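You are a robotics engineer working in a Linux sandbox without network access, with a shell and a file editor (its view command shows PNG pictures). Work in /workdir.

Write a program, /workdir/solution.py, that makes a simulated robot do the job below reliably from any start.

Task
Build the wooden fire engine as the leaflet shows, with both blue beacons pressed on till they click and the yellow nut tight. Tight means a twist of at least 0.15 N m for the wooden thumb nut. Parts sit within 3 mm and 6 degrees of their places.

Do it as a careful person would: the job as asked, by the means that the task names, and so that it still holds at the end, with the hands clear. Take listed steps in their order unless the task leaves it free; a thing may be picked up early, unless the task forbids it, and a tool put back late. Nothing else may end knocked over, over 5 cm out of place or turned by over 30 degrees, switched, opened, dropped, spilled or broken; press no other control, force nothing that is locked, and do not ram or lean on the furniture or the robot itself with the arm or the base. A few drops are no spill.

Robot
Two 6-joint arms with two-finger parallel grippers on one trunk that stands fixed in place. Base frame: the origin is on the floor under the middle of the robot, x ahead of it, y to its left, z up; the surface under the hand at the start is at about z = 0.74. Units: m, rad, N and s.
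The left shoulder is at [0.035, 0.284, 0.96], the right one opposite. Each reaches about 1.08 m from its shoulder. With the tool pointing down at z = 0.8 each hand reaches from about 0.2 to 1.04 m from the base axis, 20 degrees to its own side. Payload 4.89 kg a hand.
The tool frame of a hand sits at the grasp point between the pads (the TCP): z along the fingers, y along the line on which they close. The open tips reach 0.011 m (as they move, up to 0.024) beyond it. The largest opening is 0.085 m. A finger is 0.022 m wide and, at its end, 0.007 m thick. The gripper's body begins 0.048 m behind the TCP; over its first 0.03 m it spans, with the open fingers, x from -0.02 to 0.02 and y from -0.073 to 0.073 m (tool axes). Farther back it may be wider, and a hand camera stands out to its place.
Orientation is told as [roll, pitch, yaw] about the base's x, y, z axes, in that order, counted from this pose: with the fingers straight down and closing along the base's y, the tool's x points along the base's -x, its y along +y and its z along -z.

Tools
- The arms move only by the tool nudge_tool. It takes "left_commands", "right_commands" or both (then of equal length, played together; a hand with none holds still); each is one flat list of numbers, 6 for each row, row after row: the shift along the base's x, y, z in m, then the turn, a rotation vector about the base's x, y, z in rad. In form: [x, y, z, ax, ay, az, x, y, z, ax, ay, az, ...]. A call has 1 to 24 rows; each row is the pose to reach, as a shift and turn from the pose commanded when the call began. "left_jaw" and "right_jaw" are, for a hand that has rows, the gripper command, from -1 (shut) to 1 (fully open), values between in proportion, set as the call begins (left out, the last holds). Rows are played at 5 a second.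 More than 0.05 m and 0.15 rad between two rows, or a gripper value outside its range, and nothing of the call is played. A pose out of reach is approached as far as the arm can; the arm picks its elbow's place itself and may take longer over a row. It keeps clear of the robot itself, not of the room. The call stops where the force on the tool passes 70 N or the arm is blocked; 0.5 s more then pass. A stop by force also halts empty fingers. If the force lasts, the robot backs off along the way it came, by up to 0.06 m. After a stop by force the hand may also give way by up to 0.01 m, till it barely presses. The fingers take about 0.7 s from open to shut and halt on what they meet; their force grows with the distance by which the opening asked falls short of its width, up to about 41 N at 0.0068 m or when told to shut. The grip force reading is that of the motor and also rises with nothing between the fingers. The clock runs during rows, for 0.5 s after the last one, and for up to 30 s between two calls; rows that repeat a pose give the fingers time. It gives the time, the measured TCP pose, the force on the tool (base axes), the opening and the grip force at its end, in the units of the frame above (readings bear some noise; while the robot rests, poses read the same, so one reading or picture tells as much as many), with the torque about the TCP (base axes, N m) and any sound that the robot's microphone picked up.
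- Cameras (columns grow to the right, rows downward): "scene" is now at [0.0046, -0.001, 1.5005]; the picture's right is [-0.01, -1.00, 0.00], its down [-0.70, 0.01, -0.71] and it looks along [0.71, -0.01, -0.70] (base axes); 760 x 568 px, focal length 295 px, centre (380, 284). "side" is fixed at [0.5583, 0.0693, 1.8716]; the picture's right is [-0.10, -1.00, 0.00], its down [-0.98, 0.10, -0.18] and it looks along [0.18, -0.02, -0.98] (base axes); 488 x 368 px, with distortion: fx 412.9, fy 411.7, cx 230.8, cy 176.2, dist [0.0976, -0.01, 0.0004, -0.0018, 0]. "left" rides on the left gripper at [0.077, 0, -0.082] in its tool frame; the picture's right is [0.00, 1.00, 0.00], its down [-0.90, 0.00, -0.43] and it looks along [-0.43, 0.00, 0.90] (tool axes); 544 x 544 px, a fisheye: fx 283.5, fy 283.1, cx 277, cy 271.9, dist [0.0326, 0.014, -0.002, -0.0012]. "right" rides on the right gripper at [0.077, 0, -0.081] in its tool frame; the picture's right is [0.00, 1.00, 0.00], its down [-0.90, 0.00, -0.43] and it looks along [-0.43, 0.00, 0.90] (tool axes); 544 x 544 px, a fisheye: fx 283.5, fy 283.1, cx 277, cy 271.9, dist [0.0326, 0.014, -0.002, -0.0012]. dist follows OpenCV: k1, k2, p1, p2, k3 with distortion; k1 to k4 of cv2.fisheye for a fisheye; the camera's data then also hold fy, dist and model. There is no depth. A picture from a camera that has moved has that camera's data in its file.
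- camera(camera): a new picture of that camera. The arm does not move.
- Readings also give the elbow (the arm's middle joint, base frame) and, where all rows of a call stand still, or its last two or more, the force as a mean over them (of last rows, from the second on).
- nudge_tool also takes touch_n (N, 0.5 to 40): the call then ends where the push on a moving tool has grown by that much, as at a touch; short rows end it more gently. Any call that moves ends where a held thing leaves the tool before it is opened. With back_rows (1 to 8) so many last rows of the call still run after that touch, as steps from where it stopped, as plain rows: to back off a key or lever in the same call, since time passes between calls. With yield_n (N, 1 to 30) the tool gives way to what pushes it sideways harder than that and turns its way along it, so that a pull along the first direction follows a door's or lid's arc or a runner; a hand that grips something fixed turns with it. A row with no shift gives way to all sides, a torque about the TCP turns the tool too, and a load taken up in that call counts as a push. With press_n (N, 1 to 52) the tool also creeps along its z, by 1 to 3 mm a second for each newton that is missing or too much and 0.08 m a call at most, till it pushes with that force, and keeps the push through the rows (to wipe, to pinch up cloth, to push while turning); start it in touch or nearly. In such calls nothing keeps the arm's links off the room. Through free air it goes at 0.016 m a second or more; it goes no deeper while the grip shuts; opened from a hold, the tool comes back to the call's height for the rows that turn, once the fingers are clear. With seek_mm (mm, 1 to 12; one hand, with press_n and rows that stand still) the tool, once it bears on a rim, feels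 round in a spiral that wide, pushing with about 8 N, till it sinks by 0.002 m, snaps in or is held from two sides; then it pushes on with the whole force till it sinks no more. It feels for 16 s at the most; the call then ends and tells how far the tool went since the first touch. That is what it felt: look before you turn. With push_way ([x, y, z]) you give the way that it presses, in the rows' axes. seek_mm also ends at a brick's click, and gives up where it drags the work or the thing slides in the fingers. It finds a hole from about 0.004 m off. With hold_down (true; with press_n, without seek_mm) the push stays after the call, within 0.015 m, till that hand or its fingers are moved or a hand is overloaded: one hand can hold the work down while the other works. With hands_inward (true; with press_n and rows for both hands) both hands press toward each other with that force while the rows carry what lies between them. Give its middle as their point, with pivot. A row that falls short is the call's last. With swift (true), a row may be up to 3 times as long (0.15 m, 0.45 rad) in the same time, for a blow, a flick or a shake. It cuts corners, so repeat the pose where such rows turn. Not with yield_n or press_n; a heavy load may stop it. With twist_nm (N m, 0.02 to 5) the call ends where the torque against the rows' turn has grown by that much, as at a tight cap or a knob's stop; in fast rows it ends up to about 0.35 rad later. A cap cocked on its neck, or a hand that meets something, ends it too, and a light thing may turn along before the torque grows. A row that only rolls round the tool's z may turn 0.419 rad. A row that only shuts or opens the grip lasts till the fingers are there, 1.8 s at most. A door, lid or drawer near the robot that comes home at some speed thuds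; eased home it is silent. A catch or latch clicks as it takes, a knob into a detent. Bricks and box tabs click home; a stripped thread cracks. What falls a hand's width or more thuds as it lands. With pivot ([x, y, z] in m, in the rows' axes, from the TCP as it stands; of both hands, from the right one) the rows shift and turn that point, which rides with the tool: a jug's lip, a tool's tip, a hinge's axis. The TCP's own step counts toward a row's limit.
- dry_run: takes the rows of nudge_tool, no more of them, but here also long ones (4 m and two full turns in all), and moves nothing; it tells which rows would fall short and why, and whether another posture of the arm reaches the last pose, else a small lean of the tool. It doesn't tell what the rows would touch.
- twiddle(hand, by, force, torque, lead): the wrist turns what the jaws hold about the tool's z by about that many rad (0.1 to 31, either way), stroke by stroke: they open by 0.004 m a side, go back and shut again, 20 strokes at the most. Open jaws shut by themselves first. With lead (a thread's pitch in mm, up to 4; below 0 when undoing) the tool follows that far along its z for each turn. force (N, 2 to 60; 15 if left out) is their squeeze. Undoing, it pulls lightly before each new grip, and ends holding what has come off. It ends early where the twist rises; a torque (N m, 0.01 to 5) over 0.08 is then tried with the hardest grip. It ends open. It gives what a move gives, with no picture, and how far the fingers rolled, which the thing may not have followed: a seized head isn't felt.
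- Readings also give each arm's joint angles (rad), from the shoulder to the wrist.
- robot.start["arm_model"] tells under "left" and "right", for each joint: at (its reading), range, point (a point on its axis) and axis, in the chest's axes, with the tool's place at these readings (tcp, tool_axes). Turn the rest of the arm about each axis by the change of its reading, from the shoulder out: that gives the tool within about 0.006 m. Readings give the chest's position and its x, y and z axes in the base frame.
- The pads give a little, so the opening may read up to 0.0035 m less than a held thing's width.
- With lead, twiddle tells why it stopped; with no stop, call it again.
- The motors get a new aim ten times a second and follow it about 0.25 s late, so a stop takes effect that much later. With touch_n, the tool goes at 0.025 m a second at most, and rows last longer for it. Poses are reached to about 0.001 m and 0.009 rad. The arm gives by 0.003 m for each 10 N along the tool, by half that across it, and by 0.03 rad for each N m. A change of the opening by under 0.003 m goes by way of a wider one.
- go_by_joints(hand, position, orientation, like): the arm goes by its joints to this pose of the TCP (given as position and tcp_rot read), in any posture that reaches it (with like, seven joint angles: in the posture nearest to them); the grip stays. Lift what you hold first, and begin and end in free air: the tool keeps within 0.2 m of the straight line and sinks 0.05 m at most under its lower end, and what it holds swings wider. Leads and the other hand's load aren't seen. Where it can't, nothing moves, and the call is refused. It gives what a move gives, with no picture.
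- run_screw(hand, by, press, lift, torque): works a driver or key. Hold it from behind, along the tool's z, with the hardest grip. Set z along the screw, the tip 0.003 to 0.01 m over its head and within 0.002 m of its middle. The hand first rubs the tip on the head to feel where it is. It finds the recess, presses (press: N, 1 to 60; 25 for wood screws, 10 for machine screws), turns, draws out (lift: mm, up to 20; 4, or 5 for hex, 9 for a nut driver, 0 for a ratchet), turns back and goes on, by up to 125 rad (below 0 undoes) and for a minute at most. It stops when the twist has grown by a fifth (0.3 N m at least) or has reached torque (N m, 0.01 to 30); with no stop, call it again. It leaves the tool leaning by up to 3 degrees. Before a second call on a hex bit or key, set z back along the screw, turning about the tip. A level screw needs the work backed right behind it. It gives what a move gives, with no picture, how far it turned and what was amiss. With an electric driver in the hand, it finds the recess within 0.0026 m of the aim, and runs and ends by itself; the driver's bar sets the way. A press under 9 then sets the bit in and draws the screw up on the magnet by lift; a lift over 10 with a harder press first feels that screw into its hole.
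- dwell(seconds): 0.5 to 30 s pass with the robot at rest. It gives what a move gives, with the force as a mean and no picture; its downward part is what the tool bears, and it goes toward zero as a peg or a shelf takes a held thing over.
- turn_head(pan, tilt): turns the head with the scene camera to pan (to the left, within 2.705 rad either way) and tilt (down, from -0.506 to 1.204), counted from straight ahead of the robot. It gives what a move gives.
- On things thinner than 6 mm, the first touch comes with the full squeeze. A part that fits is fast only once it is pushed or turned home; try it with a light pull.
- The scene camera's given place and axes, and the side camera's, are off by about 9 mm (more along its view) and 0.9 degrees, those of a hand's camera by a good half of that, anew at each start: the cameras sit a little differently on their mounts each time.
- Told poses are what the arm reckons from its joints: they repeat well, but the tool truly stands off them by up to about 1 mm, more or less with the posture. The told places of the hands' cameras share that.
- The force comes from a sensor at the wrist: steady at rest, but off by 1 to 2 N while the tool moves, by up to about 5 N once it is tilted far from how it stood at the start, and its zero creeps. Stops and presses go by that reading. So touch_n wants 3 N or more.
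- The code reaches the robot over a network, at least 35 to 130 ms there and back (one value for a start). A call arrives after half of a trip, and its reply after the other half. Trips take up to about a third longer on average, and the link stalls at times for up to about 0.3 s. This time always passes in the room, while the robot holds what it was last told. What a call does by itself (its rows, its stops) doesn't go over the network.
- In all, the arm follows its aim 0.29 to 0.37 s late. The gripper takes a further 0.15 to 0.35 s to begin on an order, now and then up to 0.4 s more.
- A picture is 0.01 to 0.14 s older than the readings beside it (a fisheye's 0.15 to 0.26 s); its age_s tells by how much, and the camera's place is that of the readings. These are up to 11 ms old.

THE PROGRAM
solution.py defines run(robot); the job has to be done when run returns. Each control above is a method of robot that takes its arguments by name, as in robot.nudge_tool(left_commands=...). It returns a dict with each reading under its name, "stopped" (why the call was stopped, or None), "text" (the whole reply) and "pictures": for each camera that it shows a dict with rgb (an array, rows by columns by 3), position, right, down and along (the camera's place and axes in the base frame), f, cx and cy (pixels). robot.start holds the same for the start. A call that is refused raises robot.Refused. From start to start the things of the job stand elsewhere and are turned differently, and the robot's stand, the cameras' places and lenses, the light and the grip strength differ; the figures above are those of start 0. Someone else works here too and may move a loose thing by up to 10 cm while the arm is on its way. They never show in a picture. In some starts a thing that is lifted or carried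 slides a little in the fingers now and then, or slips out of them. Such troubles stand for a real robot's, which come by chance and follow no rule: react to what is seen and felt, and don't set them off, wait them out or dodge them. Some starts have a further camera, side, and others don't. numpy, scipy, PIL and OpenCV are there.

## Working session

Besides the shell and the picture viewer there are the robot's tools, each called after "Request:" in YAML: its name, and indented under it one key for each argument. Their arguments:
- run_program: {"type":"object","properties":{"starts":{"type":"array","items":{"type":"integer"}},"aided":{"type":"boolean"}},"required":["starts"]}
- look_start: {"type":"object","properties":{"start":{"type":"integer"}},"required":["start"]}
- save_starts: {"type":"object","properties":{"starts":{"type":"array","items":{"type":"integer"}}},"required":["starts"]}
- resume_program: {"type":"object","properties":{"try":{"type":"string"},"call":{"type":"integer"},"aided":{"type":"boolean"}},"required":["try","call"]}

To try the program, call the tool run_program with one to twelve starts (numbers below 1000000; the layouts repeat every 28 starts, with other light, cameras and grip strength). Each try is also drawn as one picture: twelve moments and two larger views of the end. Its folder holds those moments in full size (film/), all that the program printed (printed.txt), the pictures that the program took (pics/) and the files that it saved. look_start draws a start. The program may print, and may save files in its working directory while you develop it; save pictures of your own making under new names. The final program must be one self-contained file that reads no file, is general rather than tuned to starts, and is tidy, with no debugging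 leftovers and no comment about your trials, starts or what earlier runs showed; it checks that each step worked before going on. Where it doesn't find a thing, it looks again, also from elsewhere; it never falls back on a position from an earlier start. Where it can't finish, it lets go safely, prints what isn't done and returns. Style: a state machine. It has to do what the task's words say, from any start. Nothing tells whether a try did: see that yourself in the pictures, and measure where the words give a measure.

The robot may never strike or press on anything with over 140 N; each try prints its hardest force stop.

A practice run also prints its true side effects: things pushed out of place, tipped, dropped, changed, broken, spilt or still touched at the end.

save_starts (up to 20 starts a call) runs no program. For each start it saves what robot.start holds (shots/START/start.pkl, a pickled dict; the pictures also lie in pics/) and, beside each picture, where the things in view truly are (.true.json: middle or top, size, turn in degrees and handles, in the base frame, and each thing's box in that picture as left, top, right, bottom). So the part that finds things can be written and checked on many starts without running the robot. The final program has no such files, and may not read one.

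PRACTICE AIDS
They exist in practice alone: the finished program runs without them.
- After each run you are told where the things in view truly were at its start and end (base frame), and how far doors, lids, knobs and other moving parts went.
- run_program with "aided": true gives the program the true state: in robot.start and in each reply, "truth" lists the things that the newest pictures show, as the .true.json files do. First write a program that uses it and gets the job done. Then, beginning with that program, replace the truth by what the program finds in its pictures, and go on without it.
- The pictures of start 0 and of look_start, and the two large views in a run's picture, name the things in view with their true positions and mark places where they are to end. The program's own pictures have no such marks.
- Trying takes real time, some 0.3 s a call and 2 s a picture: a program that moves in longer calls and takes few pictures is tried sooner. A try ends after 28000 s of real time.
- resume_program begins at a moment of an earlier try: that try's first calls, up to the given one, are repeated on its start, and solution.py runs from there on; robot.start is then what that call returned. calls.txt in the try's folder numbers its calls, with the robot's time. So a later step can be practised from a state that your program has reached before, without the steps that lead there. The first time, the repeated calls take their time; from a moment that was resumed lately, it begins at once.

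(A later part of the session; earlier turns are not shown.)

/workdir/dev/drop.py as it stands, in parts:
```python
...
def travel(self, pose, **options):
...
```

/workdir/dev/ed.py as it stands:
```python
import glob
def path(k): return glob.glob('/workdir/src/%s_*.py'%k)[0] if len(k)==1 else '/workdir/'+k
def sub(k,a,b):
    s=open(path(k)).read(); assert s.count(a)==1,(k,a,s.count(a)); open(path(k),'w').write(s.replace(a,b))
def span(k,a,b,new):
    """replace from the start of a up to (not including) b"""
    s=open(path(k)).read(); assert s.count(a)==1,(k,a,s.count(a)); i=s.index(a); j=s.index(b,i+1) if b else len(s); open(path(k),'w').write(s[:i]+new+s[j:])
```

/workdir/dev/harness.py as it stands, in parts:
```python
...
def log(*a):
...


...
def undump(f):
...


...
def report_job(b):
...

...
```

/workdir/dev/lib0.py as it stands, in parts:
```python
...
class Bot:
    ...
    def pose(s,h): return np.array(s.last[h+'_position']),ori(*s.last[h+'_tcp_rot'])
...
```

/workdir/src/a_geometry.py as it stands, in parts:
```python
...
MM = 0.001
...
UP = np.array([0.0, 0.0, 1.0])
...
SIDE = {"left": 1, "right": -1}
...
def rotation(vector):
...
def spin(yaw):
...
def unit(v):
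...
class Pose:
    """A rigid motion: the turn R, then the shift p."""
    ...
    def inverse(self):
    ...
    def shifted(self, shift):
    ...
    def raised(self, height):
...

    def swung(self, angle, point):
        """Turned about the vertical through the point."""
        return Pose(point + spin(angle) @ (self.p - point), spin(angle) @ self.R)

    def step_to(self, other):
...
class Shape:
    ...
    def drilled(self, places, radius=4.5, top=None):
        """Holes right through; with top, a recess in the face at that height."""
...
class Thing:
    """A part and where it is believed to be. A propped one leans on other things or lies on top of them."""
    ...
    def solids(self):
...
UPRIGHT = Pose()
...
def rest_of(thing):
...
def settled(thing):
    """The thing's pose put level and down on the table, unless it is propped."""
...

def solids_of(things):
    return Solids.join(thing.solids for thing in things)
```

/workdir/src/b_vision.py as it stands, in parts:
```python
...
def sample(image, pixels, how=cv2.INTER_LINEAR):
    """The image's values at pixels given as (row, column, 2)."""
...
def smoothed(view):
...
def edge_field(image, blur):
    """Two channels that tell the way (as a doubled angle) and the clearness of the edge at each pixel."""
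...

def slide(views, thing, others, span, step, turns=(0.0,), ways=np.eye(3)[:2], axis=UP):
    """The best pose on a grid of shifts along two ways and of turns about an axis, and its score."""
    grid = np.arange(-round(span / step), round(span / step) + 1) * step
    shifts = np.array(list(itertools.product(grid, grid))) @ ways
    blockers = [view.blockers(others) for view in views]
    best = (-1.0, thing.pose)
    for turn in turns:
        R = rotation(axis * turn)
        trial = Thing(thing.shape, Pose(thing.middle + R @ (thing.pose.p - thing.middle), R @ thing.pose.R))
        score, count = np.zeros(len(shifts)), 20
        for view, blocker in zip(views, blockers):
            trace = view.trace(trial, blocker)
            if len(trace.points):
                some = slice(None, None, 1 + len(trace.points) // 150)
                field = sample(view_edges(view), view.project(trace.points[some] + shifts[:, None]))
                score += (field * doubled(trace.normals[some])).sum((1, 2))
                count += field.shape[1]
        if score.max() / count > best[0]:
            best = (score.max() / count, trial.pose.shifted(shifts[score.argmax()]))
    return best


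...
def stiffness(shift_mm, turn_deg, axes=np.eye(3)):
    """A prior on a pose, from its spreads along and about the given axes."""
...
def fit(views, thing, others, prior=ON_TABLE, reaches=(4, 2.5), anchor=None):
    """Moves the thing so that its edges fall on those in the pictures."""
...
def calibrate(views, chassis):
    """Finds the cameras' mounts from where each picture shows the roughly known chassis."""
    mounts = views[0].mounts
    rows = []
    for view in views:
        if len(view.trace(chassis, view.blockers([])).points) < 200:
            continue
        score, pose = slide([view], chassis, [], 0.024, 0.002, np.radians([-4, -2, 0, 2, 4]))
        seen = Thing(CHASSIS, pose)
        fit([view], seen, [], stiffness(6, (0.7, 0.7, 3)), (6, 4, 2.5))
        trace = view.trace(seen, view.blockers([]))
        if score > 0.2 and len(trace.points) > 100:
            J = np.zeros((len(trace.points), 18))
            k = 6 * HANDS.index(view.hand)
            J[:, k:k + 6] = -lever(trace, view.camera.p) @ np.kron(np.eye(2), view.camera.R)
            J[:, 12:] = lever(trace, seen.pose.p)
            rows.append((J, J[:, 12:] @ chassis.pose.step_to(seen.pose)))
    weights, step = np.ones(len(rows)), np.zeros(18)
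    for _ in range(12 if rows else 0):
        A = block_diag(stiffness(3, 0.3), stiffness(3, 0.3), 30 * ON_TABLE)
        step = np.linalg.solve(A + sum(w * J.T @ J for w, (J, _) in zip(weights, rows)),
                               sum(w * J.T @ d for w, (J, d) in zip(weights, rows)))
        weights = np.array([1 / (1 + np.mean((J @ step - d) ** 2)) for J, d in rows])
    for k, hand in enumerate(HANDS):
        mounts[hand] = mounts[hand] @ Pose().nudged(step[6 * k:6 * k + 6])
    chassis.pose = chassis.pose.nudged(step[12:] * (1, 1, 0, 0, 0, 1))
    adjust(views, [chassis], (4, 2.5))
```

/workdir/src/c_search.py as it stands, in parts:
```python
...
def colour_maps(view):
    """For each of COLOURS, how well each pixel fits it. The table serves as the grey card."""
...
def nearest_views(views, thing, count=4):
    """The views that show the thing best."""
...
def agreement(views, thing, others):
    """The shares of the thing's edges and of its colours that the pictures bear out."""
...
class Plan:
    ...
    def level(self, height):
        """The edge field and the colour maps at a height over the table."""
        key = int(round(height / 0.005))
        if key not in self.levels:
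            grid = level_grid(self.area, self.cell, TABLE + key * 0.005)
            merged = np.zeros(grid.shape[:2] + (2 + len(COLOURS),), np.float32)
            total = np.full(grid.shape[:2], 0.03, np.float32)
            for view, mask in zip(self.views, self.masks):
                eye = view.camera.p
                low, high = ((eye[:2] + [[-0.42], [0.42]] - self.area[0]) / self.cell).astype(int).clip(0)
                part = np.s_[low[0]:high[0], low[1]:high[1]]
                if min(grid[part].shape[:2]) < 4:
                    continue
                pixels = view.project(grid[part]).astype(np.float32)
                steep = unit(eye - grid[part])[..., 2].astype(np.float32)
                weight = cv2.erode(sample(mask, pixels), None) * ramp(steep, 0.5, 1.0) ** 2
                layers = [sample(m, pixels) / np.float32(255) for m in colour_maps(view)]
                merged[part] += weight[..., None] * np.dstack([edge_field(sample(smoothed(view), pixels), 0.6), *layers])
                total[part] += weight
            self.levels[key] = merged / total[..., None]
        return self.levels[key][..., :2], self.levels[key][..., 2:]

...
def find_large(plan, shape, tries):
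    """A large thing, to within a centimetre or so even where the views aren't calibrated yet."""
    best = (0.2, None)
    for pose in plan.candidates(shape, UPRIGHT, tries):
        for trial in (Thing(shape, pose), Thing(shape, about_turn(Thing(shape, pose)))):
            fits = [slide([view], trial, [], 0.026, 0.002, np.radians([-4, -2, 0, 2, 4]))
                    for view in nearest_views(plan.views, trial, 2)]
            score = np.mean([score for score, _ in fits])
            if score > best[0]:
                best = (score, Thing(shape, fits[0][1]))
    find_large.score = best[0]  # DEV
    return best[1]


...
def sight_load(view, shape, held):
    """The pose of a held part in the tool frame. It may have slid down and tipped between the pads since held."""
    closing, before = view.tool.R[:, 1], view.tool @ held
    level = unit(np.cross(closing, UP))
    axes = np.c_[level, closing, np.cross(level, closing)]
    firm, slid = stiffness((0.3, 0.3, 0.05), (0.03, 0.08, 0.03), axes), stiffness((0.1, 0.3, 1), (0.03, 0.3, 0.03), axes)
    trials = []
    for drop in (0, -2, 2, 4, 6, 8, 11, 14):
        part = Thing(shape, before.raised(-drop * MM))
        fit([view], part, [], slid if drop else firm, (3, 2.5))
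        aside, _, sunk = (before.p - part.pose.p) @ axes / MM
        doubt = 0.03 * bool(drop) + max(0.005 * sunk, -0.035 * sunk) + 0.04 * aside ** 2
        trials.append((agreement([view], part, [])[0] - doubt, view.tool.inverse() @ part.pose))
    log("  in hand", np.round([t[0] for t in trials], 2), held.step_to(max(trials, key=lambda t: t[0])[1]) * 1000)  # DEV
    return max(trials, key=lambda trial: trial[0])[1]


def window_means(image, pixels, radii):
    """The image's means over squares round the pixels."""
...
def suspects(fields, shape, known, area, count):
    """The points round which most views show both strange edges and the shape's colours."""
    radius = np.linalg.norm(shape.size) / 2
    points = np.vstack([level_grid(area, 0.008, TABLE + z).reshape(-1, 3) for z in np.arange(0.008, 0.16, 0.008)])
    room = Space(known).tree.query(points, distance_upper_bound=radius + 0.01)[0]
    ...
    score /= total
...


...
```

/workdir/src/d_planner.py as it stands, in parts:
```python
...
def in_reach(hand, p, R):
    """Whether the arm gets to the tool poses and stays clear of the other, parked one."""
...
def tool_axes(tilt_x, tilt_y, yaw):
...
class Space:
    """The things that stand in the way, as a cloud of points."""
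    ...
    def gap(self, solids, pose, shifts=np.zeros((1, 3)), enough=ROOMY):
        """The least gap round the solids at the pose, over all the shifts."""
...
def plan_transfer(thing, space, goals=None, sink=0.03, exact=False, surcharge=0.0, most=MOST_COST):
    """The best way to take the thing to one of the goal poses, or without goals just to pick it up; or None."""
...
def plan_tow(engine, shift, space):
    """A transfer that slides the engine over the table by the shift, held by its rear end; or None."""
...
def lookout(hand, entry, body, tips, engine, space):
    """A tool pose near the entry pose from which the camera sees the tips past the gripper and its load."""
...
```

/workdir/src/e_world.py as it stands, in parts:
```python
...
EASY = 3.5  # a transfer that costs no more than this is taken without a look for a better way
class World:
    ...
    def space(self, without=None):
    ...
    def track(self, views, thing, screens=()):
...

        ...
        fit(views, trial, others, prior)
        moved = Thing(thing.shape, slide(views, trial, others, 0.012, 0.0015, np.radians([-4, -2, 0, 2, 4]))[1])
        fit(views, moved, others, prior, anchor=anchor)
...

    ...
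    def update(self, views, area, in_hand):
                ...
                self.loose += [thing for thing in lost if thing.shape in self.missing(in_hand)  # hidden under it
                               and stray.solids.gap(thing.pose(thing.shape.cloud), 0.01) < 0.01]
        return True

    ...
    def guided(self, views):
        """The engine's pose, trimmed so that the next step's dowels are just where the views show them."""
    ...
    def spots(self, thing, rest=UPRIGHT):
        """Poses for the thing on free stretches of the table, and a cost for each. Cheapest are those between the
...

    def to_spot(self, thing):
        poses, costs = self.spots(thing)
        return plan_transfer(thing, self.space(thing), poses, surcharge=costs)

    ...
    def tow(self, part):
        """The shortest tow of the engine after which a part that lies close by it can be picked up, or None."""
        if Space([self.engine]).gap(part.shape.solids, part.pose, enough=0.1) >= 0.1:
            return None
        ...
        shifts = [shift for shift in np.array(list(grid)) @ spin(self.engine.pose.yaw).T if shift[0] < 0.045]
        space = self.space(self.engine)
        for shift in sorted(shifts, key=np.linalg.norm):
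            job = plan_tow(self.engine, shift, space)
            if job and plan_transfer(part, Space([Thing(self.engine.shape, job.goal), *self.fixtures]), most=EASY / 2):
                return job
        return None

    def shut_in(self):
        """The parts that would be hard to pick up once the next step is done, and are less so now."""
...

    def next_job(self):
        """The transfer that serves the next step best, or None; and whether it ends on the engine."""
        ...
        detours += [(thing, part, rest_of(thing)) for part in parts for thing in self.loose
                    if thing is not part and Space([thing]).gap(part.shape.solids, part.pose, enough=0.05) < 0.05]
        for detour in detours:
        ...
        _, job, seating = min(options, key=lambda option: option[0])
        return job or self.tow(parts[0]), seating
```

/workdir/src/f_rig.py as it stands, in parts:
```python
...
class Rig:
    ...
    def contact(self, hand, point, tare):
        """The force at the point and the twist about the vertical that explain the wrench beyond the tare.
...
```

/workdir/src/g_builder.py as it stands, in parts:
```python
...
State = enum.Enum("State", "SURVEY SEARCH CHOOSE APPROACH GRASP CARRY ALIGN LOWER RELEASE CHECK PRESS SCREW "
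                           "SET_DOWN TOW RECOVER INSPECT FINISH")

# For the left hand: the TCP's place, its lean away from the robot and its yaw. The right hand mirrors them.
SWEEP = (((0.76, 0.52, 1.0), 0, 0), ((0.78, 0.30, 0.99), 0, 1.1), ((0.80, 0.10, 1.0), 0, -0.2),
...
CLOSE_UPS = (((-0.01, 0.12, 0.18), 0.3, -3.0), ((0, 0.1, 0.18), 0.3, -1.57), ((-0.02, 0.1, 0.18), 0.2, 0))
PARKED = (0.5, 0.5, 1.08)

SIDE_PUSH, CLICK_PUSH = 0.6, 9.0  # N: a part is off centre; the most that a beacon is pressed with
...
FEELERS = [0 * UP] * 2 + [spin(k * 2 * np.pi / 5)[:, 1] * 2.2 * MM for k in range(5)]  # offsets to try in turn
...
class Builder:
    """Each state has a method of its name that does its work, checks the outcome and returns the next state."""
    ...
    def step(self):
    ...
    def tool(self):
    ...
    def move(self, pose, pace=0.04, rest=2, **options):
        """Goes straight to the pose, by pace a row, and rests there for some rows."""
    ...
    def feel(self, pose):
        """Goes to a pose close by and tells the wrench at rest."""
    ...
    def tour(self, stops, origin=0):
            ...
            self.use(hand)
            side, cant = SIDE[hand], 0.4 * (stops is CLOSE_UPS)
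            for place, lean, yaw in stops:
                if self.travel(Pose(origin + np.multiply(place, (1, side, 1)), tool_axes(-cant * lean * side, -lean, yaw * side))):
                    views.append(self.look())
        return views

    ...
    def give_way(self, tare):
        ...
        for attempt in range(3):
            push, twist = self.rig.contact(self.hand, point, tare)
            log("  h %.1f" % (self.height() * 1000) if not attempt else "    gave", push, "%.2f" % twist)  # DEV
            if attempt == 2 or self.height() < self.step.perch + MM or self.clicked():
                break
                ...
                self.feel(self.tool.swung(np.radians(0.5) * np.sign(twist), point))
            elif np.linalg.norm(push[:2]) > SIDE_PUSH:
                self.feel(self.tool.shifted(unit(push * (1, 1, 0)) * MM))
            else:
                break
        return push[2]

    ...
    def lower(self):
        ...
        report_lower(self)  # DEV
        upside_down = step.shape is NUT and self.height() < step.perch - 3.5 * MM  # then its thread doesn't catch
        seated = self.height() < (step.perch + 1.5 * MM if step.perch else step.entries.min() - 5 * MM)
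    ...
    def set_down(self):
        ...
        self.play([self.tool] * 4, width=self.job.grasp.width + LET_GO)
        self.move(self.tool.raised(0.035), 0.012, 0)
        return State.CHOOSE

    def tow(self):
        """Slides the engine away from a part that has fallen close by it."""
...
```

```bash
cd /workdir/dev; export OMP_NUM_THREADS=1; cp -r ../src ../old/src_027; python - <<'E'
from ed import *
span('c','    firm, slid = stiffness(','    log("  in hand"','''    guesses = [(0, 0, (0.3, 0.3, 0.05), 0.08, 0)]  # drop, tip, how freely the fit shifts and tips it further, doubt
    guesses += [(drop, 0, (0.1, 0.3, 1), 0.3, 0.03) for drop in (-2, 2, 4, 6, 8, 11, 14)]
    guesses += [(drop, tip, (0.5, 0.3, 1), 1, 0.16) for drop in (1, 4) for tip in (-6, -3, 3, 6)]
    pads, trials = view.tool(0.01 * UP), []
    for drop, tip, shift, turn, doubt in guesses:
        part = Thing(shape, before.swung(np.radians(tip), pads, closing).raised(-drop * MM))
        fit([view], part, [], stiffness(shift, (0.03, turn, 0.03), axes), (4, 3, 2.5) if tip else (3, 2.5))
        aside, _, sunk = (pads - (part.pose @ before.inverse())(pads)) @ axes / MM
        doubt += max(0.005 * sunk, -0.035 * sunk) + 0.04 * aside ** 2
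        trials.append((agreement([view], part, [])[0] - doubt, view.tool.inverse() @ part.pose))
''')
sub('a','''    def swung(self, angle, point):
        """Turned about the vertical through the point."""
        return Pose(point + spin(angle) @ (self.p - point), spin(angle) @ self.R)
''','''    def swung(self, angle, point, axis=UP):
        """Turned about the axis through the point."""
        turn = rotation(angle * axis)
        return Pose(point + turn @ (self.p - point), turn @ self.R)
''')
sub('b','''def slide(views, thing, others, span, step, turns=(0.0,), ways=np.eye(3)[:2], axis=UP):
    """The best pose on a grid of shifts along two ways and of turns about an axis, and its score."""
    grid = np.arange(-round(span / step), round(span / step) + 1) * step
    shifts = np.array(list(itertools.product(grid, grid))) @ ways
''','''def slide(views, thing, others, span, step, turns=np.radians([-4, -2, 0, 2, 4])):
    """The score and the pose of the thing's best fit on a grid of level shifts and turns."""
    grid = np.arange(-round(span / step), round(span / step) + 1) * step
    shifts = np.array(list(itertools.product(grid, grid, [0])))
''')
sub('b','''        R = rotation(axis * turn)
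        trial = Thing(thing.shape, Pose(thing.middle + R @ (thing.pose.p - thing.middle), R @ thing.pose.R))
''','''        trial = Thing(thing.shape, thing.pose.swung(turn, thing.middle))
''')
sub('b','0.024, 0.002, np.radians([-4, -2, 0, 2, 4]))','0.024, 0.002)')
sub('c','''            fits = [slide([view], trial, [], 0.026, 0.002, np.radians([-4, -2, 0, 2, 4]))
                    for view in nearest_views(plan.views, trial, 2)]''','''            fits = [slide([view], trial, [], 0.026, 0.002) for view in nearest_views(plan.views, trial, 2)]''')
sub('e','0.012, 0.0015, np.radians([-4, -2, 0, 2, 4]))[1])','0.012, 0.0015)[1])')

# a tipped part binds on its dowel
sub('g','''            elif np.linalg.norm(push[:2]) > SIDE_PUSH:
                self.feel(self.tool.shifted(unit(push * (1, 1, 0)) * MM))
            else:
                break
''','''            elif np.linalg.norm(push[:2]) < SIDE_PUSH:
                break
            elif (part.p - self.world.engine.pose(self.seat.p)) @ way < 4 * MM:
                self.feel(self.tool.shifted(way * MM))
            else:  # the push lasts, so the part has tipped between the pads and binds on the dowel
                self.feel(self.tool.swung(np.radians(0.6), point, np.cross(way, UP)))
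                self.held = self.tool.inverse() @ part
''')
sub('g','''            push, twist = self.rig.contact(self.hand, point, tare)
            log("  h''','''            push, twist = self.rig.contact(self.hand, point, tare)
            part, way = self.tool @ self.held, unit(push * (1, 1, 0))
            log("  h''')

# last resorts
sub('e','''        return job or self.tow(parts[0]), seating
''','''        return job or self.tow(parts[0]) or self.clearing(parts[0]), seating
''')
sub('e','''    def shut_in(self):''','''    def clearing(self, part):
        """A transfer that takes the nearest loose thing away from the part, or None."""
        gaps = {thing: Space([thing]).gap(part.shape.solids, part.pose, enough=0.05)
                for thing in self.loose if thing is not part}
        for thing in sorted(gaps, key=gaps.get):
            if gaps[thing] < 0.05 and (job := self.to_spot(thing, rest_of(thing))):
                return job
        return None

    def shut_in(self):''')
sub('e','''    def to_spot(self, thing):
        poses, costs = self.spots(thing)
''','''    def to_spot(self, thing, rest=UPRIGHT):
        poses, costs = self.spots(thing, rest)
''')
E
grep -n "slide(" ../src/*.py | cut -c1-150
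cat > x.py <<'E'
from common import *
b=undump('runs/027_start187/at/335.pkl'); w=b.world; t0=time.time()
b.job,b.seating=w.next_job(); os.environ['V']='1'
if b.job: report_job(b)
print(time.time()-t0)
E
python x.py
```

```text
../src/b_vision.py:108:def slide(views, thing, others, span, step, turns=np.radians([-4, -2, 0, 2, 4])):
../src/b_vision.py:229:        score, pose = slide([view], chassis, [], 0.024, 0.002)
../src/c_search.py:181:            fits = [slide([view], trial, [], 0.026, 0.002) for view in nearest_views(plan.views, trial, 2)]
../src/e_world.py:54:        moved = Thing(thing.shape, slide(views, trial, others, 0.012, 0.0015)[1])
../src/e_world.py:121:            seat = part.pose = slide(views, part, others, MM, MM, np.radians(np.arange(0, 60, 3)))[1]
JOB hose reel right spot cost 1.6 lean/cant [0. 0.] tool [ 0.    4.   27.46] twist 0 open 0.050 slide [-6.93 -4.    0.  ] goal [ 0.64 -0.14  0.74]
15.990877628326416
```

```bash
cd /workdir/dev; export OMP_NUM_THREADS=1; python - <<'E'
from ed import *
sub('e','''        return job or self.tow(parts[0]) or self.clearing(parts[0]), seating
''','''        return job or self.clearing(parts[0], 3 * MM) or self.tow(parts[0]) or self.clearing(parts[0], 0.05), seating
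''')
span('e','    def clearing(self, part):','    def shut_in','''    def clearing(self, part, reach):
        """A transfer that takes a loose thing within that reach of the part away from it, or None."""
        gaps = {thing: gap_between(part, thing, reach) for thing in self.loose if thing is not part}
        for thing in sorted(gaps, key=gaps.get):
            if gaps[thing] < reach and (job := self.to_spot(thing, rest_of(thing))):
                return job
        return None

''')
sub('e','''        if Space([self.engine]).gap(part.shape.solids, part.pose, enough=0.1) >= 0.1:''','''        if gap_between(part, self.engine, 0.1) >= 0.1:''')
sub('e','''        space = self.space(self.engine)
        for shift in sorted(shifts, key=np.linalg.norm):
            job = plan_tow(self.engine, shift, space)
            if job and plan_transfer(part, Space([Thing(self.engine.shape, job.goal), *self.fixtures]), most=EASY / 2):
''','''        space, flat = self.space(self.engine), Thing(part.shape, settled(Thing(part.shape, part.pose)))
        for shift in sorted(shifts, key=np.linalg.norm)[1:]:
            towed = Thing(self.engine.shape, self.engine.pose.shifted(shift))
            job = gap_between(part, towed, 0.02) > 0.015 and plan_tow(self.engine, shift, space)
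            if job and plan_transfer(flat, Space([towed, *self.fixtures]), most=EASY / 2):
''')
sub('e','''if thing is not part and Space([thing]).gap(part.shape.solids, part.pose, enough=0.05) < 0.05]''','''if thing is not part and gap_between(part, thing, 0.05) < 0.05]''')
sub('e','''and stray.solids.gap(thing.pose(thing.shape.cloud), 0.01) < 0.01]''','''and gap_between(stray, thing, 0.01) < 0.01]''')
sub('a','''def solids_of(things):''','''def gap_between(one, two, enough):
    return one.solids.gap(two.pose(two.shape.cloud), enough)


def solids_of(things):''')
sub('g','''        self.move(self.tool.raised(0.035), 0.012, 0)
        return State.CHOOSE
''','''        self.move(self.tool.raised(0.035), 0.012, 0)
        self.doubts += [thing.middle for thing in world.loose if thing.propped]  # they may have leant on it
        return State.SEARCH if self.doubts else State.CHOOSE
''')
E
python x.py; cd ..; ./mk 027_start187 335; ls runs/027_start186/at | sort -n | tr '\n' ' ' | grep -o '3[0-9][0-9].pkl' | tr '\n' ' '
```

```text
JOB hose reel right spot cost 1.6 lean/cant [0. 0.] tool [ 0.    4.   27.46] twist 0 open 0.050 slide [-6.93 -4.    0.  ] goal [ 0.64 -0.14  0.74]
15.262537479400635
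302.pkl 307.pkl 313.pkl 316.pkl 320.pkl 321.pkl 325.pkl 
```

```bash
cd /workdir; cat > dev/stop.py <<'E'


# ---- practice only: ends once the resumed step is done
_choose = Builder.choose
def choose(self):
    if self.world.built > FIRST[0]: return None
    return _choose(self)
Builder.choose = choose
FIRST = []
_resumed = resumed
def resumed(*a):
    b = _resumed(*a); FIRST.append(b.world.built); return b
E
./mk 027_start187 335 dev/stop.py
```

```text
(no output)
```

Request:
resume_program:
  try: "027_start187"
  call: 335
  aided: true

```text
start 187: the program ran to its end; ended at 899 s after 85 calls; force stops 0; side effects: none; picture: runs/028_start187/film.png
truly, at the start (base frame, m): fire engine chassis middle [0.865, -0.119, 0.808], turned -90.0 degrees; cab block middle [0.676, 0.059, 0.753], turned -102.0 degrees; cab wall middle [0.96, 0.297, 0.759], turned 118.0 degrees; cab roof middle [0.853, 0.241, 0.745], turned 174.0 degrees; firefighter figure middle [1.009, -0.099, 0.77], turned -156.0 degrees; firefighter figure middle [0.629, -0.207, 0.77], turned -137.0 degrees; water tank block middle [0.971, -0.279, 0.758], turned -114.0 degrees; locker block middle [0.726, -0.415, 0.758], turned 17.0 degrees; deck board middle [0.935, -0.451, 0.745], turned -101.0 degrees; ladder rest middle [0.838, 0.169, 0.747], turned -92.0 degrees; turntable ring middle [0.674, -0.284, 0.747], turned -10.0 degrees; toy ladder middle [0.777, -0.05, 0.746], turned 176.0 degrees; hose reel middle [0.742, -0.256, 0.753], turned -109.0 degrees; blue beacon middle [0.793, -0.137, 0.75], turned -45.0 degrees; blue beacon middle [0.835, 0.365, 0.75], turned 59.0 degrees; wooden thumb nut middle [0.796, 0.032, 0.748], turned 1.0 degrees
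truly, at the end (base frame, m): fire engine chassis middle [0.865, -0.119, 0.808], turned -90.0 degrees; cab block middle [0.866, -0.012, 0.789], turned -90.0 degrees; cab wall middle [0.866, -0.032, 0.821], turned 90.0 degrees; cab roof middle [0.865, -0.021, 0.845], turned -90.0 degrees; firefighter figure middle [1.009, -0.099, 0.77], turned -156.0 degrees; firefighter figure middle [0.866, 0.003, 0.806], turned -137.0 degrees; water tank block middle [0.865, -0.095, 0.794], turned -90.0 degrees; locker block middle [0.866, -0.163, 0.794], turned 90.0 degrees; deck board middle [0.866, -0.129, 0.817], turned -90.0 degrees; ladder rest middle [0.838, 0.169, 0.747], turned -92.0 degrees; turntable ring middle [0.674, -0.284, 0.747], turned -10.0 degrees; toy ladder middle [0.777, -0.05, 0.746], turned 176.0 degrees; hose reel middle [0.639, -0.14, 0.753], turned -96.0 degrees; blue beacon middle [0.882, -0.032, 0.862], turned -29.0 degrees; blue beacon middle [0.85, -0.032, 0.862], turned 73.0 degrees; wooden thumb nut middle [0.796, 0.032, 0.748], turned 1.0 degrees
step 9: the deck board slipped out of the fingers
propped:deck board/28 >reel slid[0 0 0][0 0 0]/180 slid[0 0 0][0 0 0]/179 9:-0 VERDICT mm,tilt,yaw [259.7 180.   86. ] unseen 0 cpu 24
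```

```bash
cd /workdir; ./mk 027_start186 325 dev/stop.py
```

```text
(no output)
```

Request:
resume_program:
  try: "027_start186"
  call: 325
  aided: true

```text
start 186: the program ran to its end; ended at 831 s after 65 calls; force stops 0; side effects: none; picture: runs/029_start186/film.png
truly, at the start (base frame, m): fire engine chassis middle [0.894, -0.106, 0.808], turned -95.0 degrees; cab block middle [0.727, 0.327, 0.753], turned -103.0 degrees; cab wall middle [0.671, 0.104, 0.759], turned 88.0 degrees; cab roof middle [0.867, 0.12, 0.745], turned 111.0 degrees; firefighter figure middle [0.81, -0.071, 0.77], turned 99.0 degrees; firefighter figure middle [0.624, -0.004, 0.77], turned -148.0 degrees; water tank block middle [0.821, -0.506, 0.758], turned 166.0 degrees; locker block middle [0.97, -0.182, 0.758], turned 68.0 degrees; deck board middle [0.708, -0.277, 0.745], turned -100.0 degrees; ladder rest middle [0.773, 0.228, 0.747], turned -28.0 degrees; turntable ring middle [0.88, -0.322, 0.747], turned 35.0 degrees; toy ladder middle [0.711, -0.117, 0.746], turned 130.0 degrees; hose reel middle [1.003, -0.41, 0.753], turned -162.0 degrees; blue beacon middle [0.647, 0.227, 0.75], turned 158.0 degrees; blue beacon middle [0.968, 0.238, 0.75], turned -46.0 degrees; wooden thumb nut middle [0.916, 0.227, 0.748], turned 128.0 degrees
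truly, at the end (base frame, m): fire engine chassis middle [0.892, -0.105, 0.808], turned -96.0 degrees; cab block middle [0.903, 0.003, 0.789], turned -95.0 degrees; cab wall middle [0.901, -0.017, 0.821], turned 85.0 degrees; cab roof middle [0.902, -0.007, 0.845], turned -95.0 degrees; firefighter figure middle [0.81, -0.071, 0.77], turned 99.0 degrees; firefighter figure middle [0.904, 0.019, 0.806], turned -153.0 degrees; water tank block middle [0.895, -0.08, 0.794], turned 83.0 degrees; locker block middle [0.887, -0.148, 0.794], turned 84.0 degrees; deck board middle [0.708, -0.277, 0.745], turned -100.0 degrees; ladder rest middle [0.773, 0.228, 0.747], turned -28.0 degrees; turntable ring middle [0.88, -0.322, 0.747], turned 35.0 degrees; toy ladder middle [0.711, -0.117, 0.746], turned 130.0 degrees; hose reel middle [1.003, -0.41, 0.753], turned -162.0 degrees; blue beacon middle [0.917, -0.019, 0.862], turned 137.0 degrees; blue beacon middle [0.885, -0.016, 0.862], turned -52.0 degrees; wooden thumb nut middle [0.916, 0.227, 0.748], turned 128.0 degrees
8:23 slid[1 0 0][ 1  0 -1]/3 8:1 VERDICT mm,tilt,yaw [408.5   0.   68. ] unseen 0 cpu 2
```

```bash
cd /workdir; ./lg 029_start186 8 | grep -E '^(#| h| gave| truly|==| in hand)' | sed -E 's/^#[0-9]+ [0-9.]+ r rows[0-9]+ //; s/ [MF] \[.*//' | paste -sd'|' | cut -c1-4800
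```

```text
== LOWER step 8|[0.8877 -0.1565 0.899] [0.007 0.075 1.473]|[0.8878 -0.1564 0.8982] [0.007 0.075 1.473]| h 85.1 [-0.12 -0.06 0.01] 0.01|[0.8878 -0.1565 0.8968] [0.007 0.075 1.473]| h 83.7 [-0.06 -0.04 0.01] 0.00|[0.8877 -0.1566 0.8957] [0.007 0.075 1.473]| h 82.6 [-0.07 0. 0. ] 0.02|[0.8879 -0.1565 0.8952] [0.007 0.075 1.473]| h 82.1 [-0.09 -0.05 0.01] 0.00|[0.8878 -0.1567 0.8939] [0.007 0.075 1.473]| h 80.8 [-0.04 -0.05 0.01] 0.01|[0.8879 -0.1567 0.8934] [0.007 0.075 1.473]| h 80.3 [-0.06 0.13 -0.02] 0.01|{'touch_n': 4} [0.8879 -0.1569 0.8608] [0.007 0.072 1.473]|[0.8879 -0.1569 0.8609] [0.007 0.072 1.473]| h 47.8 [-0.29 0.4 0.31] 0.01|{'touch_n': 4} [0.888 -0.1565 0.8599] [0.007 0.07 1.473]|[0.888 -0.1565 0.8599] [0.007 0.072 1.473]| h 46.8 [-0.46 0.56 0.6 ] 0.01|[0.8873 -0.1552 0.8597] [0.005 0.073 1.473]| gave [1. 1.04 0.64] 0.01|[0.8873 -0.1542 0.8596] [0.007 0.073 1.473]| gave [-0.28 1.31 0.79] -0.01|{'touch_n': 4} [0.8876 -0.1541 0.8591] [0.005 0.073 1.473]|[0.8877 -0.1541 0.8591] [0.007 0.073 1.473]| h 46.0 [-0.52 1.12 0.79] -0.00|[0.8877 -0.154 0.859] [0.007 0.073 1.473]| gave [-0.47 1.16 0.85] -0.01|[0.8877 -0.1527 0.859] [0.007 0.073 1.473]| gave [-0.49 1.22 1.15] 0.01|{'touch_n': 4} [0.8877 -0.1526 0.8587] [0.005 0.073 1.473]|[0.8877 -0.1525 0.8585] [0.005 0.075 1.473]| h 45.4 [-0.34 1.23 2.68] 0.01|[0.8877 -0.1515 0.8581] [0.007 0.073 1.473]| gave [-0.32 1.13 0.8 ] 0.01|[0.8877 -0.1515 0.8581] [0.007 0.072 1.473]| gave [-0.21 0.6 0.78] -0.00|{'touch_n': 4} [0.8881 -0.1513 0.857] [0.007 0.072 1.473]|[0.8881 -0.1512 0.857] [0.007 0.07 1.473]| h 43.9 [-0.28 0.41 0.43] -0.00|{'touch_n': 4} [0.8879 -0.1511 0.8552] [0.007 0.068 1.473]|[0.8879 -0.151 0.8553] [0.007 0.068 1.473]| h 42.2 [-0.34 0.42 0.12] 0.01|{'touch_n': 4} [0.8878 -0.1513 0.8526] [0.007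 0.068 1.473]|[0.8879 -0.1514 0.8527] [0.007 0.068 1.473]| h 39.6 [-0.3 0.32 0.42] 0.00|{'touch_n': 4} [0.8877 -0.1509 0.8422] [0.007 0.068 1.473]|[0.8878 -0.1509 0.8422] [0.007 0.068 1.473]| h 29.1 [-0.22 0.31 0.88] 0.01|{'touch_n': 4} [0.8883 -0.1512 0.8372] [0.007 0.07 1.473]|[0.8883 -0.1512 0.8371] [0.007 0.07 1.473]| h 24.0 [-0.08 0.55 1.6 ] -0.00|[0.8879 -0.1509 0.8363] [0.007 0.07 1.473]| h 23.2 [-0.15 0.35 2.54] 0.00|[0.8878 -0.1519 0.9015] [0.009 0.068 1.473]|== CARRY step 8|[0.8912 -0.1165 0.9169] [-0.002 0.075 1.482]|== ALIGN step 8|#360 camera right| in hand [0.52 0.62 0.49 0.2 0.2 0.18 0.11 0.12 0.2 0.36 0.62 0.61 0.19 0.2 0.08 0.19] [1.22 -0.03 -1.03 0.06 44.89 0. ]| truly [0.9 -0.3 0.2] -> [0.9 0.1 -0.9] tilt 3 2.6|{'touch_n': 6} [0.8872 -0.1521 0.8997] [0.0 0.03 1.473]|#362 camera right| in hand [0.82 0.79 0.79 0.21 0.18 0.17 0.12 0.13 0.45 0.68 0.66 0.37 0.31 0.66 0.56 0.17] [-0.18 -0.01 -0. 0.05 -0.02 -0.03]| truly [0.8 -0.1 0.1] -> [0.8 -0.3 0.1] tilt 0 0.0|[0.8881 -0.1534 0.8981] [0.0 0.03 1.473]|[0.887 -0.1534 0.8978] [0.0 0.03 1.473]|[0.887 -0.1535 0.8976] [0.0 0.021 1.473]|== LOWER step 8|[0.887 -0.1535 0.8975] [0.0 0.021 1.473]|[0.8867 -0.1535 0.8973] [0.0 0.021 1.473]| h 85.5 [0. 0.03 -0. ] 0.00|[0.8868 -0.1534 0.896] [0.0 0.021 1.473]| h 84.2 [-0.02 0. -0. ] -0.01|[0.8869 -0.1534 0.8947] [0.0 0.021 1.473]| h 82.9 [0.02 -0.11 0.01] -0.02|[0.8868 -0.1537 0.894] [0.0 0.021 1.473]| h 82.2 [-0.01 -0.01 0. ] -0.01|[0.887 -0.1533 0.8927] [0.0 0.021 1.473]| h 80.9 [-0.03 -0.02 0. ] -0.02|[0.8868 -0.1533 0.8915] [0.0 0.021 1.473]| h 79.7 [0.02 0.03 -0. ] -0.01|{'touch_n': 4} [0.8865 -0.153 0.844] [0.0 0.021 1.473]|{'touch_n': 4} [0.8866 -0.153 0.836] [0.0 0.021 1.473]|[0.8865 -0.1531 0.8361] [0.0 0.021 1.473]| h 24.3 [-0.03 0. -0. ] 0.01|[0.8866 -0.1531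 0.8346] [0.0 0.021 1.473]| h 22.8 [0. -0.07 -0. ] -0.00|[0.8866 -0.1531 0.8343] [0.0 0.021 1.473]| h 22.5 [-0.02 -0.08 -0. ] -0.00|[0.8864 -0.153 0.8332] [0.0 0.021 1.473]| h 21.4 [0.05 -0.03 -0. ] -0.01|[0.8864 -0.153 0.8316] [0.0 0.021 1.473]| h 19.8 [0.01 -0.1 -0. ] 0.00|[0.8867 -0.1531 0.8305] [0.0 0.021 1.473]| h 18.7 [-0.03 -0.13 -0. ] -0.00|{'touch_n': 4} [0.8865 -0.153 0.8135] [0.0 0.021 1.473]|[0.8865 -0.153 0.8136] [0.0 0.021 1.473]| h 1.8 [-0.04 -0.09 -0. ] -0.00|[0.8865 -0.153 0.8133] [0.0 0.021 1.473]| h 1.5 [-0.03 -0.13 -0. ] 0.00|[0.8866 -0.153 0.8126] [0.002 0.023 1.473]| h 0.8 [-0.01 -0.36 0.98] 0.00|[0.8866 -0.153 0.8125] [0.002 0.024 1.473]| h 0.7 [0.02 -0.54 2.96] 0.01|== RELEASE step 8|{'right_jaw': 0.506} [0.8863 -0.153 0.8113] [0.002 0.024 1.473]|[0.8868 -0.153 0.9058] [0.002 0.024 1.473]|[0.8863 -0.153 0.9361] [0.002 0.024 1.473]|== CHECK step 8|#389 camera right
```

```bash
cd /workdir; ./lg 021_start145 13 | grep -E '^==|JOB|SETBACK|truly|camera' | cut -c1-150 | head -40 | paste -sd'|'; ls runs/021_start145/at | sort -n | tr '\n' ' ' | grep -o '4[5-9][0-9].pkl' | tr '\n' ' '; grep -ho ' 13:[-0-9]*' runs/02*/printed.txt | sort | uniq -c
```

```text
== CHOOSE step 13|JOB nut right seat cost 0.6 lean/cant [20. 0.] tool [0. 5.01 28.51] open 0.044 slide [0. 0. 0.] goal [0.86 -0.18 0.85]|== APPROACH step 13|#458 camera right|== GRASP step 13|== CARRY step 13|== RECOVER step 13|SETBACK the nut slipped out of the fingers|== SEARCH step 13|#468 camera left|#470 camera left|#472 camera left|#474 camera left|== CHOOSE step 13|JOB nut right seat cost 0.3 lean/cant [5. -0.] tool [0. 1.06 27.07] open 0.044 slide [0. 0. 0.] goal [0.87 -0.18 0.85]|== APPROACH step 13|#478 camera right|== GRASP step 13|== CARRY step 13|== ALIGN step 13|#484 camera right| truly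 [0.7 -0.4 1.7] -> [-1.1 -0.5 1.7] tilt 179 0.1|#486 camera right| truly [-1.5 -0.9 1.8] -> [-1.9 -0.9 1.8] tilt 179 0.0|== LOWER step 13|== RELEASE step 13|== CHECK step 13|#501 camera right|#503 camera right|#505 camera right|#507 camera right|#509 camera right|SETBACK the nut isn't on its seat|== SEARCH step 13|#512 camera right|#514 camera right|#516 camera right|#518 camera right|== SEARCH step 13|#520 camera right
450.pkl 453.pkl 454.pkl 458.pkl 462.pkl 463.pkl 464.pkl 474.pkl 478.pkl 482.pkl 483.pkl 489.pkl 497.pkl      17  13:
      2  13:10
      1  13:4
      3  13:6
     14  13:7
      1  13:9
```

```bash
cd /workdir; grep -l ' 13:4' runs/02*/printed.txt; R=$(grep -l ' 13:4' runs/02*/printed.txt | cut -d/ -f2); ./lg $R 13 | grep -E '^(==| h| gave| truly| in hand|JOB)' | cut -c1-140 | head -50 | paste -sd'|'; ./mk 021_start145 474 dev/stop.py
```

```text
runs/027_start165/printed.txt
== CHOOSE step 13|JOB nut left seat cost 0.3 lean/cant [20. -0.] tool [0. 5.01 28.51] twist 0 open 0.044 slide [0. 0. 0.] goal [0.85 -0.1 0.85]|== APPROACH step 13|== GRASP step 13|== CARRY step 13|== ALIGN step 13| in hand [0.62 0.54 0.56 0.55 0.24 0.3 0.31 0.32] [-0.24 0.01 -0.09 -0. 0.13 -0. ]| truly [0.1 -0.3 0.4] -> [0.4 -0.3 0.4] tilt 0 0.3| in hand [0.32 0.18 0.26 0.27 0.29 0.29 0.26 0.1 ] [0.54 0.12 0.2 0.01 -0.24 0. ]| truly [-1.6 0.4 2.1] -> [-2.1 0.5 2.1] tilt 3 0.2|== LOWER step 13| h 12.8 [-0.17 0.02 -0.06] -0.01| h 11.8 [-0.04 0.08 -0.29] -0.03| h 10.8 [-0.08 -0.04 -0.03] -0.01| h 9.9 [-0.22 -0.15 0.05] 0.01| h 8.5 [-0.09 -0.04 -0.03] -0.01| h 8.0 [-0.04 -0.02 -0.01] -0.00| h 6.8 [0.24 -0.15 0.45] -0.02| h 5.7 [-0.06 0.06 -0.02] 0.00| h 4.6 [-0.11 -0.12 -0.43] 0.03| h 4.4 [1.33 0.25 2.14] -0.05| h 4.4 [0.55 -0.16 2.12] 0.01| h 4.4 [0.55 0.87 2.01] -0.04| h 4.3 [0.22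 -0.16 2.53] 0.03|== RELEASE step 13|== CHECK step 13|== SCREW step 13|== CHECK step 13|== SCREW step 13|== CHECK step 13|== SCREW step 13|== CHECK step 13|== SCREW step 13|== CHECK step 13|== SCREW step 13|== CHECK step 13|== SCREW step 13|== CHECK step 13|== SCREW step 13|== CHECK step 13|== SCREW step 13|== CHECK step 13
```

Request:
resume_program:
  try: "021_start145"
  call: 474
  aided: true

```text
start 145: the program ran to its end; ended at 1768 s after 287 calls; force stops 0; side effects: none; picture: runs/030_start145/film.png
truly, at the start (base frame, m): fire engine chassis middle [0.865, -0.12, 0.808], turned -90.0 degrees; cab block middle [0.901, 0.107, 0.753], turned 28.0 degrees; cab wall middle [0.838, 0.238, 0.759], turned 74.0 degrees; cab roof middle [0.663, 0.154, 0.745], turned 22.0 degrees; firefighter figure middle [1.007, 0.194, 0.77], turned 100.0 degrees; firefighter figure middle [0.961, -0.226, 0.77], turned -160.0 degrees; water tank block middle [0.656, -0.116, 0.758], turned 8.0 degrees; locker block middle [0.737, -0.204, 0.758], turned 74.0 degrees; deck board middle [0.944, -0.389, 0.745], turned 5.0 degrees; ladder rest middle [1.039, 0.267, 0.747], turned -20.0 degrees; turntable ring middle [0.651, -0.32, 0.747], turned 169.0 degrees; toy ladder middle [0.769, -0.033, 0.746], turned 95.0 degrees; hose reel middle [0.744, -0.358, 0.753], turned 55.0 degrees; blue beacon middle [0.811, 0.14, 0.75], turned 23.0 degrees; blue beacon middle [0.785, 0.073, 0.75], turned -60.0 degrees; wooden thumb nut middle [0.756, 0.258, 0.748], turned -14.0 degrees
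truly, at the end (base frame, m): fire engine chassis middle [0.865, -0.115, 0.808], turned -90.0 degrees; cab block middle [0.865, -0.008, 0.789], turned -90.0 degrees; cab wall middle [0.865, -0.028, 0.821], turned 90.0 degrees; cab roof middle [0.865, -0.017, 0.845], turned -90.0 degrees; firefighter figure middle [0.865, 0.008, 0.806], turned 40.0 degrees; firefighter figure middle [0.961, -0.226, 0.77], turned -160.0 degrees; water tank block middle [0.865, -0.091, 0.794], turned -90.0 degrees; locker block middle [0.865, -0.159, 0.794], turned 90.0 degrees; deck board middle [0.865, -0.125, 0.817], turned 90.0 degrees; ladder rest middle [0.865, -0.073, 0.829], turned -90.0 degrees; turntable ring middle [0.865, -0.177, 0.829], turned 167.0 degrees; toy ladder middle [0.865, -0.125, 0.842], turned 90.0 degrees; hose reel middle [0.744, -0.358, 0.753], turned 55.0 degrees; blue beacon middle [0.849, -0.028, 0.862], turned 4.0 degrees; blue beacon middle [0.881, -0.028, 0.862], turned -16.0 degrees; wooden thumb nut middle [0.865, -0.177, 0.856], turned 128.0 degrees
step 13: APPROACH failed: AttributeError("'numpy.float64' object has no attribute 'p'")
step 13: the nut is upside down
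step 13: the nut isn't where it was
slid[ 0 -1  2][-1 -1  1]/180 slid[-1  0  1][-1  0  1]/180 13:9 slid[-1 -1  1][-1 -1  1]/180 slid[-1 -1  2][-1 -1  2]/180 13:10 slid[-1  0  1][-1  0  1]/180 slid[-2 -1  1][-2 -1  1]/180 13:-1 >nut >nut >nut 13:7 T0.01 T0.02 T0.01 T0.02 T0.00 T-0.01 T-0.02 T0.28 VERDICT mm,tilt,yaw [191.1   0.    0. ] unseen 0 cpu 136
```

```bash
cd /workdir; sed -i 's/self.height() < step.perch - 3.5 \* MM/self.height() < step.perch - 5 * MM/' src/g_builder.py; for f in src/*.py; do grep -v '# DEV' $f | awk -v f=$f 'length>120{print substr(f,5,1)": "$0}'; done; ./mk final; python -m pyflakes solution.py 2>&1 | head; python - <<'E'
import ast,re,collections
s=open('/workdir/solution.py').read(); t=ast.parse(s)
names=[n.name for n in ast.walk(t) if isinstance(n,(ast.FunctionDef,ast.ClassDef))]+[x.id for n in t.body if isinstance(n,ast.Assign) for x in ast.walk(n.targets[0]) if isinstance(x,ast.Name)]
print([n for n in names if len(re.findall(r'\b%s\b'%n,s))<2])
E
```

```text
a:     [(0, 0), (17, 0), (17, 3), (15, 3), (15, 23), (17, 23), (17, 26), (0, 26)], "red red - - - red red").drilled([(0, 0)])
c:                 merged[part] += weight[..., None] * np.dstack([edge_field(sample(smoothed(view), pixels), 0.6), *layers])
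c:         colour = sum(np.minimum(window_means(colour_maps(view)[k], pixels, scale * np.median(shape.size) / 2) / 255, share)
d:     good = (np.abs(R[..., 2, 1]) < 0.3) & (R[..., 2, 2] < -0.45) & in_reach(hand, p, R) & in_reach(hand, p + UP * rise, R)
g:                 if self.travel(Pose(origin + np.multiply(place, (1, side, 1)), tool_axes(-cant * lean * side, -lean, yaw * side))):
g:             if self.travel(lookout(self.hand, entry, self.body, world.engine.pose(self.step.tips), world.engine, world.space())):
g:         entry = (world.guided(views) @ self.seat.shifted(FEELERS[self.misses])).raised(rise - 2 * MM) @ self.held.inverse()
python3.13: No module named pyflakes
['__matmul__', '__call__', 'survey', 'search', 'choose', 'approach', 'carry', 'align', 'release', 'screw', 'recover', 'inspect', 'finish']
```

```bash
cd /workdir/dev; python - <<'E'
from ed import *
sub('a','''    [(0, 0), (17, 0), (17, 3), (15, 3), (15, 23), (17, 23), (17, 26), (0, 26)], "red red - - - red red").drilled([(0, 0)])''','''    [(0, 0), (17, 0), (17, 3), (15, 3), (15, 23), (17, 23), (17, 26), (0, 26)],
    "red red - - - red red").drilled([(0, 0)])''')
sub('c','''                layers = [sample(m, pixels) / np.float32(255) for m in colour_maps(view)]
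                merged[part] += weight[..., None] * np.dstack([edge_field(sample(smoothed(view), pixels), 0.6), *layers])
''','''                edges = edge_field(sample(smoothed(view), pixels), 0.6)
                colours = [sample(m, pixels) / np.float32(255) for m in colour_maps(view)]
                merged[part] += weight[..., None] * np.dstack([edges, *colours])
''')
sub('c','''        colour = sum(np.minimum(window_means(colour_maps(view)[k], pixels, scale * np.median(shape.size) / 2) / 255, share)
''','''        colour = sum(np.minimum(window_means(colour_maps(view)[k], pixels, scale * core) / 255, share)
''')
sub('c','''    radius = np.linalg.norm(shape.size) / 2
    points = np.vstack([level_grid''','''    radius, core = np.linalg.norm(shape.size) / 2, np.median(shape.size) / 2
    points = np.vstack([level_grid''')
sub('d','''    good = (np.abs(R[..., 2, 1]) < 0.3) & (R[..., 2, 2] < -0.45) & in_reach(hand, p, R) & in_reach(hand, p + UP * rise, R)
''','''    downward = (np.abs(R[..., 2, 1]) < 0.3) & (R[..., 2, 2] < -0.45)
    good = downward & in_reach(hand, p, R) & in_reach(hand, p + UP * rise, R)
''')
sub('g','''            side, cant = SIDE[hand], 0.4 * (stops is CLOSE_UPS)
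            for place, lean, yaw in stops:
                if self.travel(Pose(origin + np.multiply(place, (1, side, 1)), tool_axes(-cant * lean * side, -lean, yaw * side))):
''','''            for place, cant, lean, yaw in stops:
                axes = tool_axes(-cant * SIDE[hand], -lean, yaw * SIDE[hand])
                if self.travel(Pose(origin + np.multiply(place, (1, SIDE[hand], 1)), axes)):
''')
span('g','# For the left hand: the TCP','PARKED =','''# Where pictures are taken with the left hand: the TCP's place, its lean inward and outward, and its yaw. The right
# hand mirrors them.
SWEEP = (((0.76, 0.52, 1.0), 0, 0, 0), ((0.78, 0.30, 0.99), 0, 0, 1.1), ((0.80, 0.10, 1.0), 0, 0, -0.2),
         ((0.86, 0.24, 0.99), 0, 0, -1.57), ((0.88, 0.08, 1.0), 0, 0.3, -2.9), ((0.96, 0.32, 1.0), 0, 0.35, -2.8),
         ((0.97, 0.56, 1.0), 0, 0.35, -2.6))
CLOSE_UPS = (((-0.01, 0.12, 0.18), 0.12, 0.3, -3.0), ((0, 0.1, 0.18), 0.12, 0.3, -1.57),
             ((-0.02, 0.1, 0.18), 0.08, 0.2, 0))  # counted from the engine
''')
sub('g',"its lean inward and outward, and its yaw","its leans inward and forward, and its yaw")
sub('g','''            if self.travel(lookout(self.hand, entry, self.body, world.engine.pose(self.step.tips), world.engine, world.space())):
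''','''            tips = world.engine.pose(self.step.tips)
            if self.travel(lookout(self.hand, entry, self.body, tips, world.engine, world.space())):
''')
sub('g','''        entry = (world.guided(views) @ self.seat.shifted(FEELERS[self.misses])).raised(rise - 2 * MM) @ self.held.inverse()
''','''        goal = world.guided(views) @ self.seat.shifted(FEELERS[self.misses])
        entry = goal.raised(rise - 2 * MM) @ self.held.inverse()
''')
E
cd ..; ./mk
```

```text
(no output)
```

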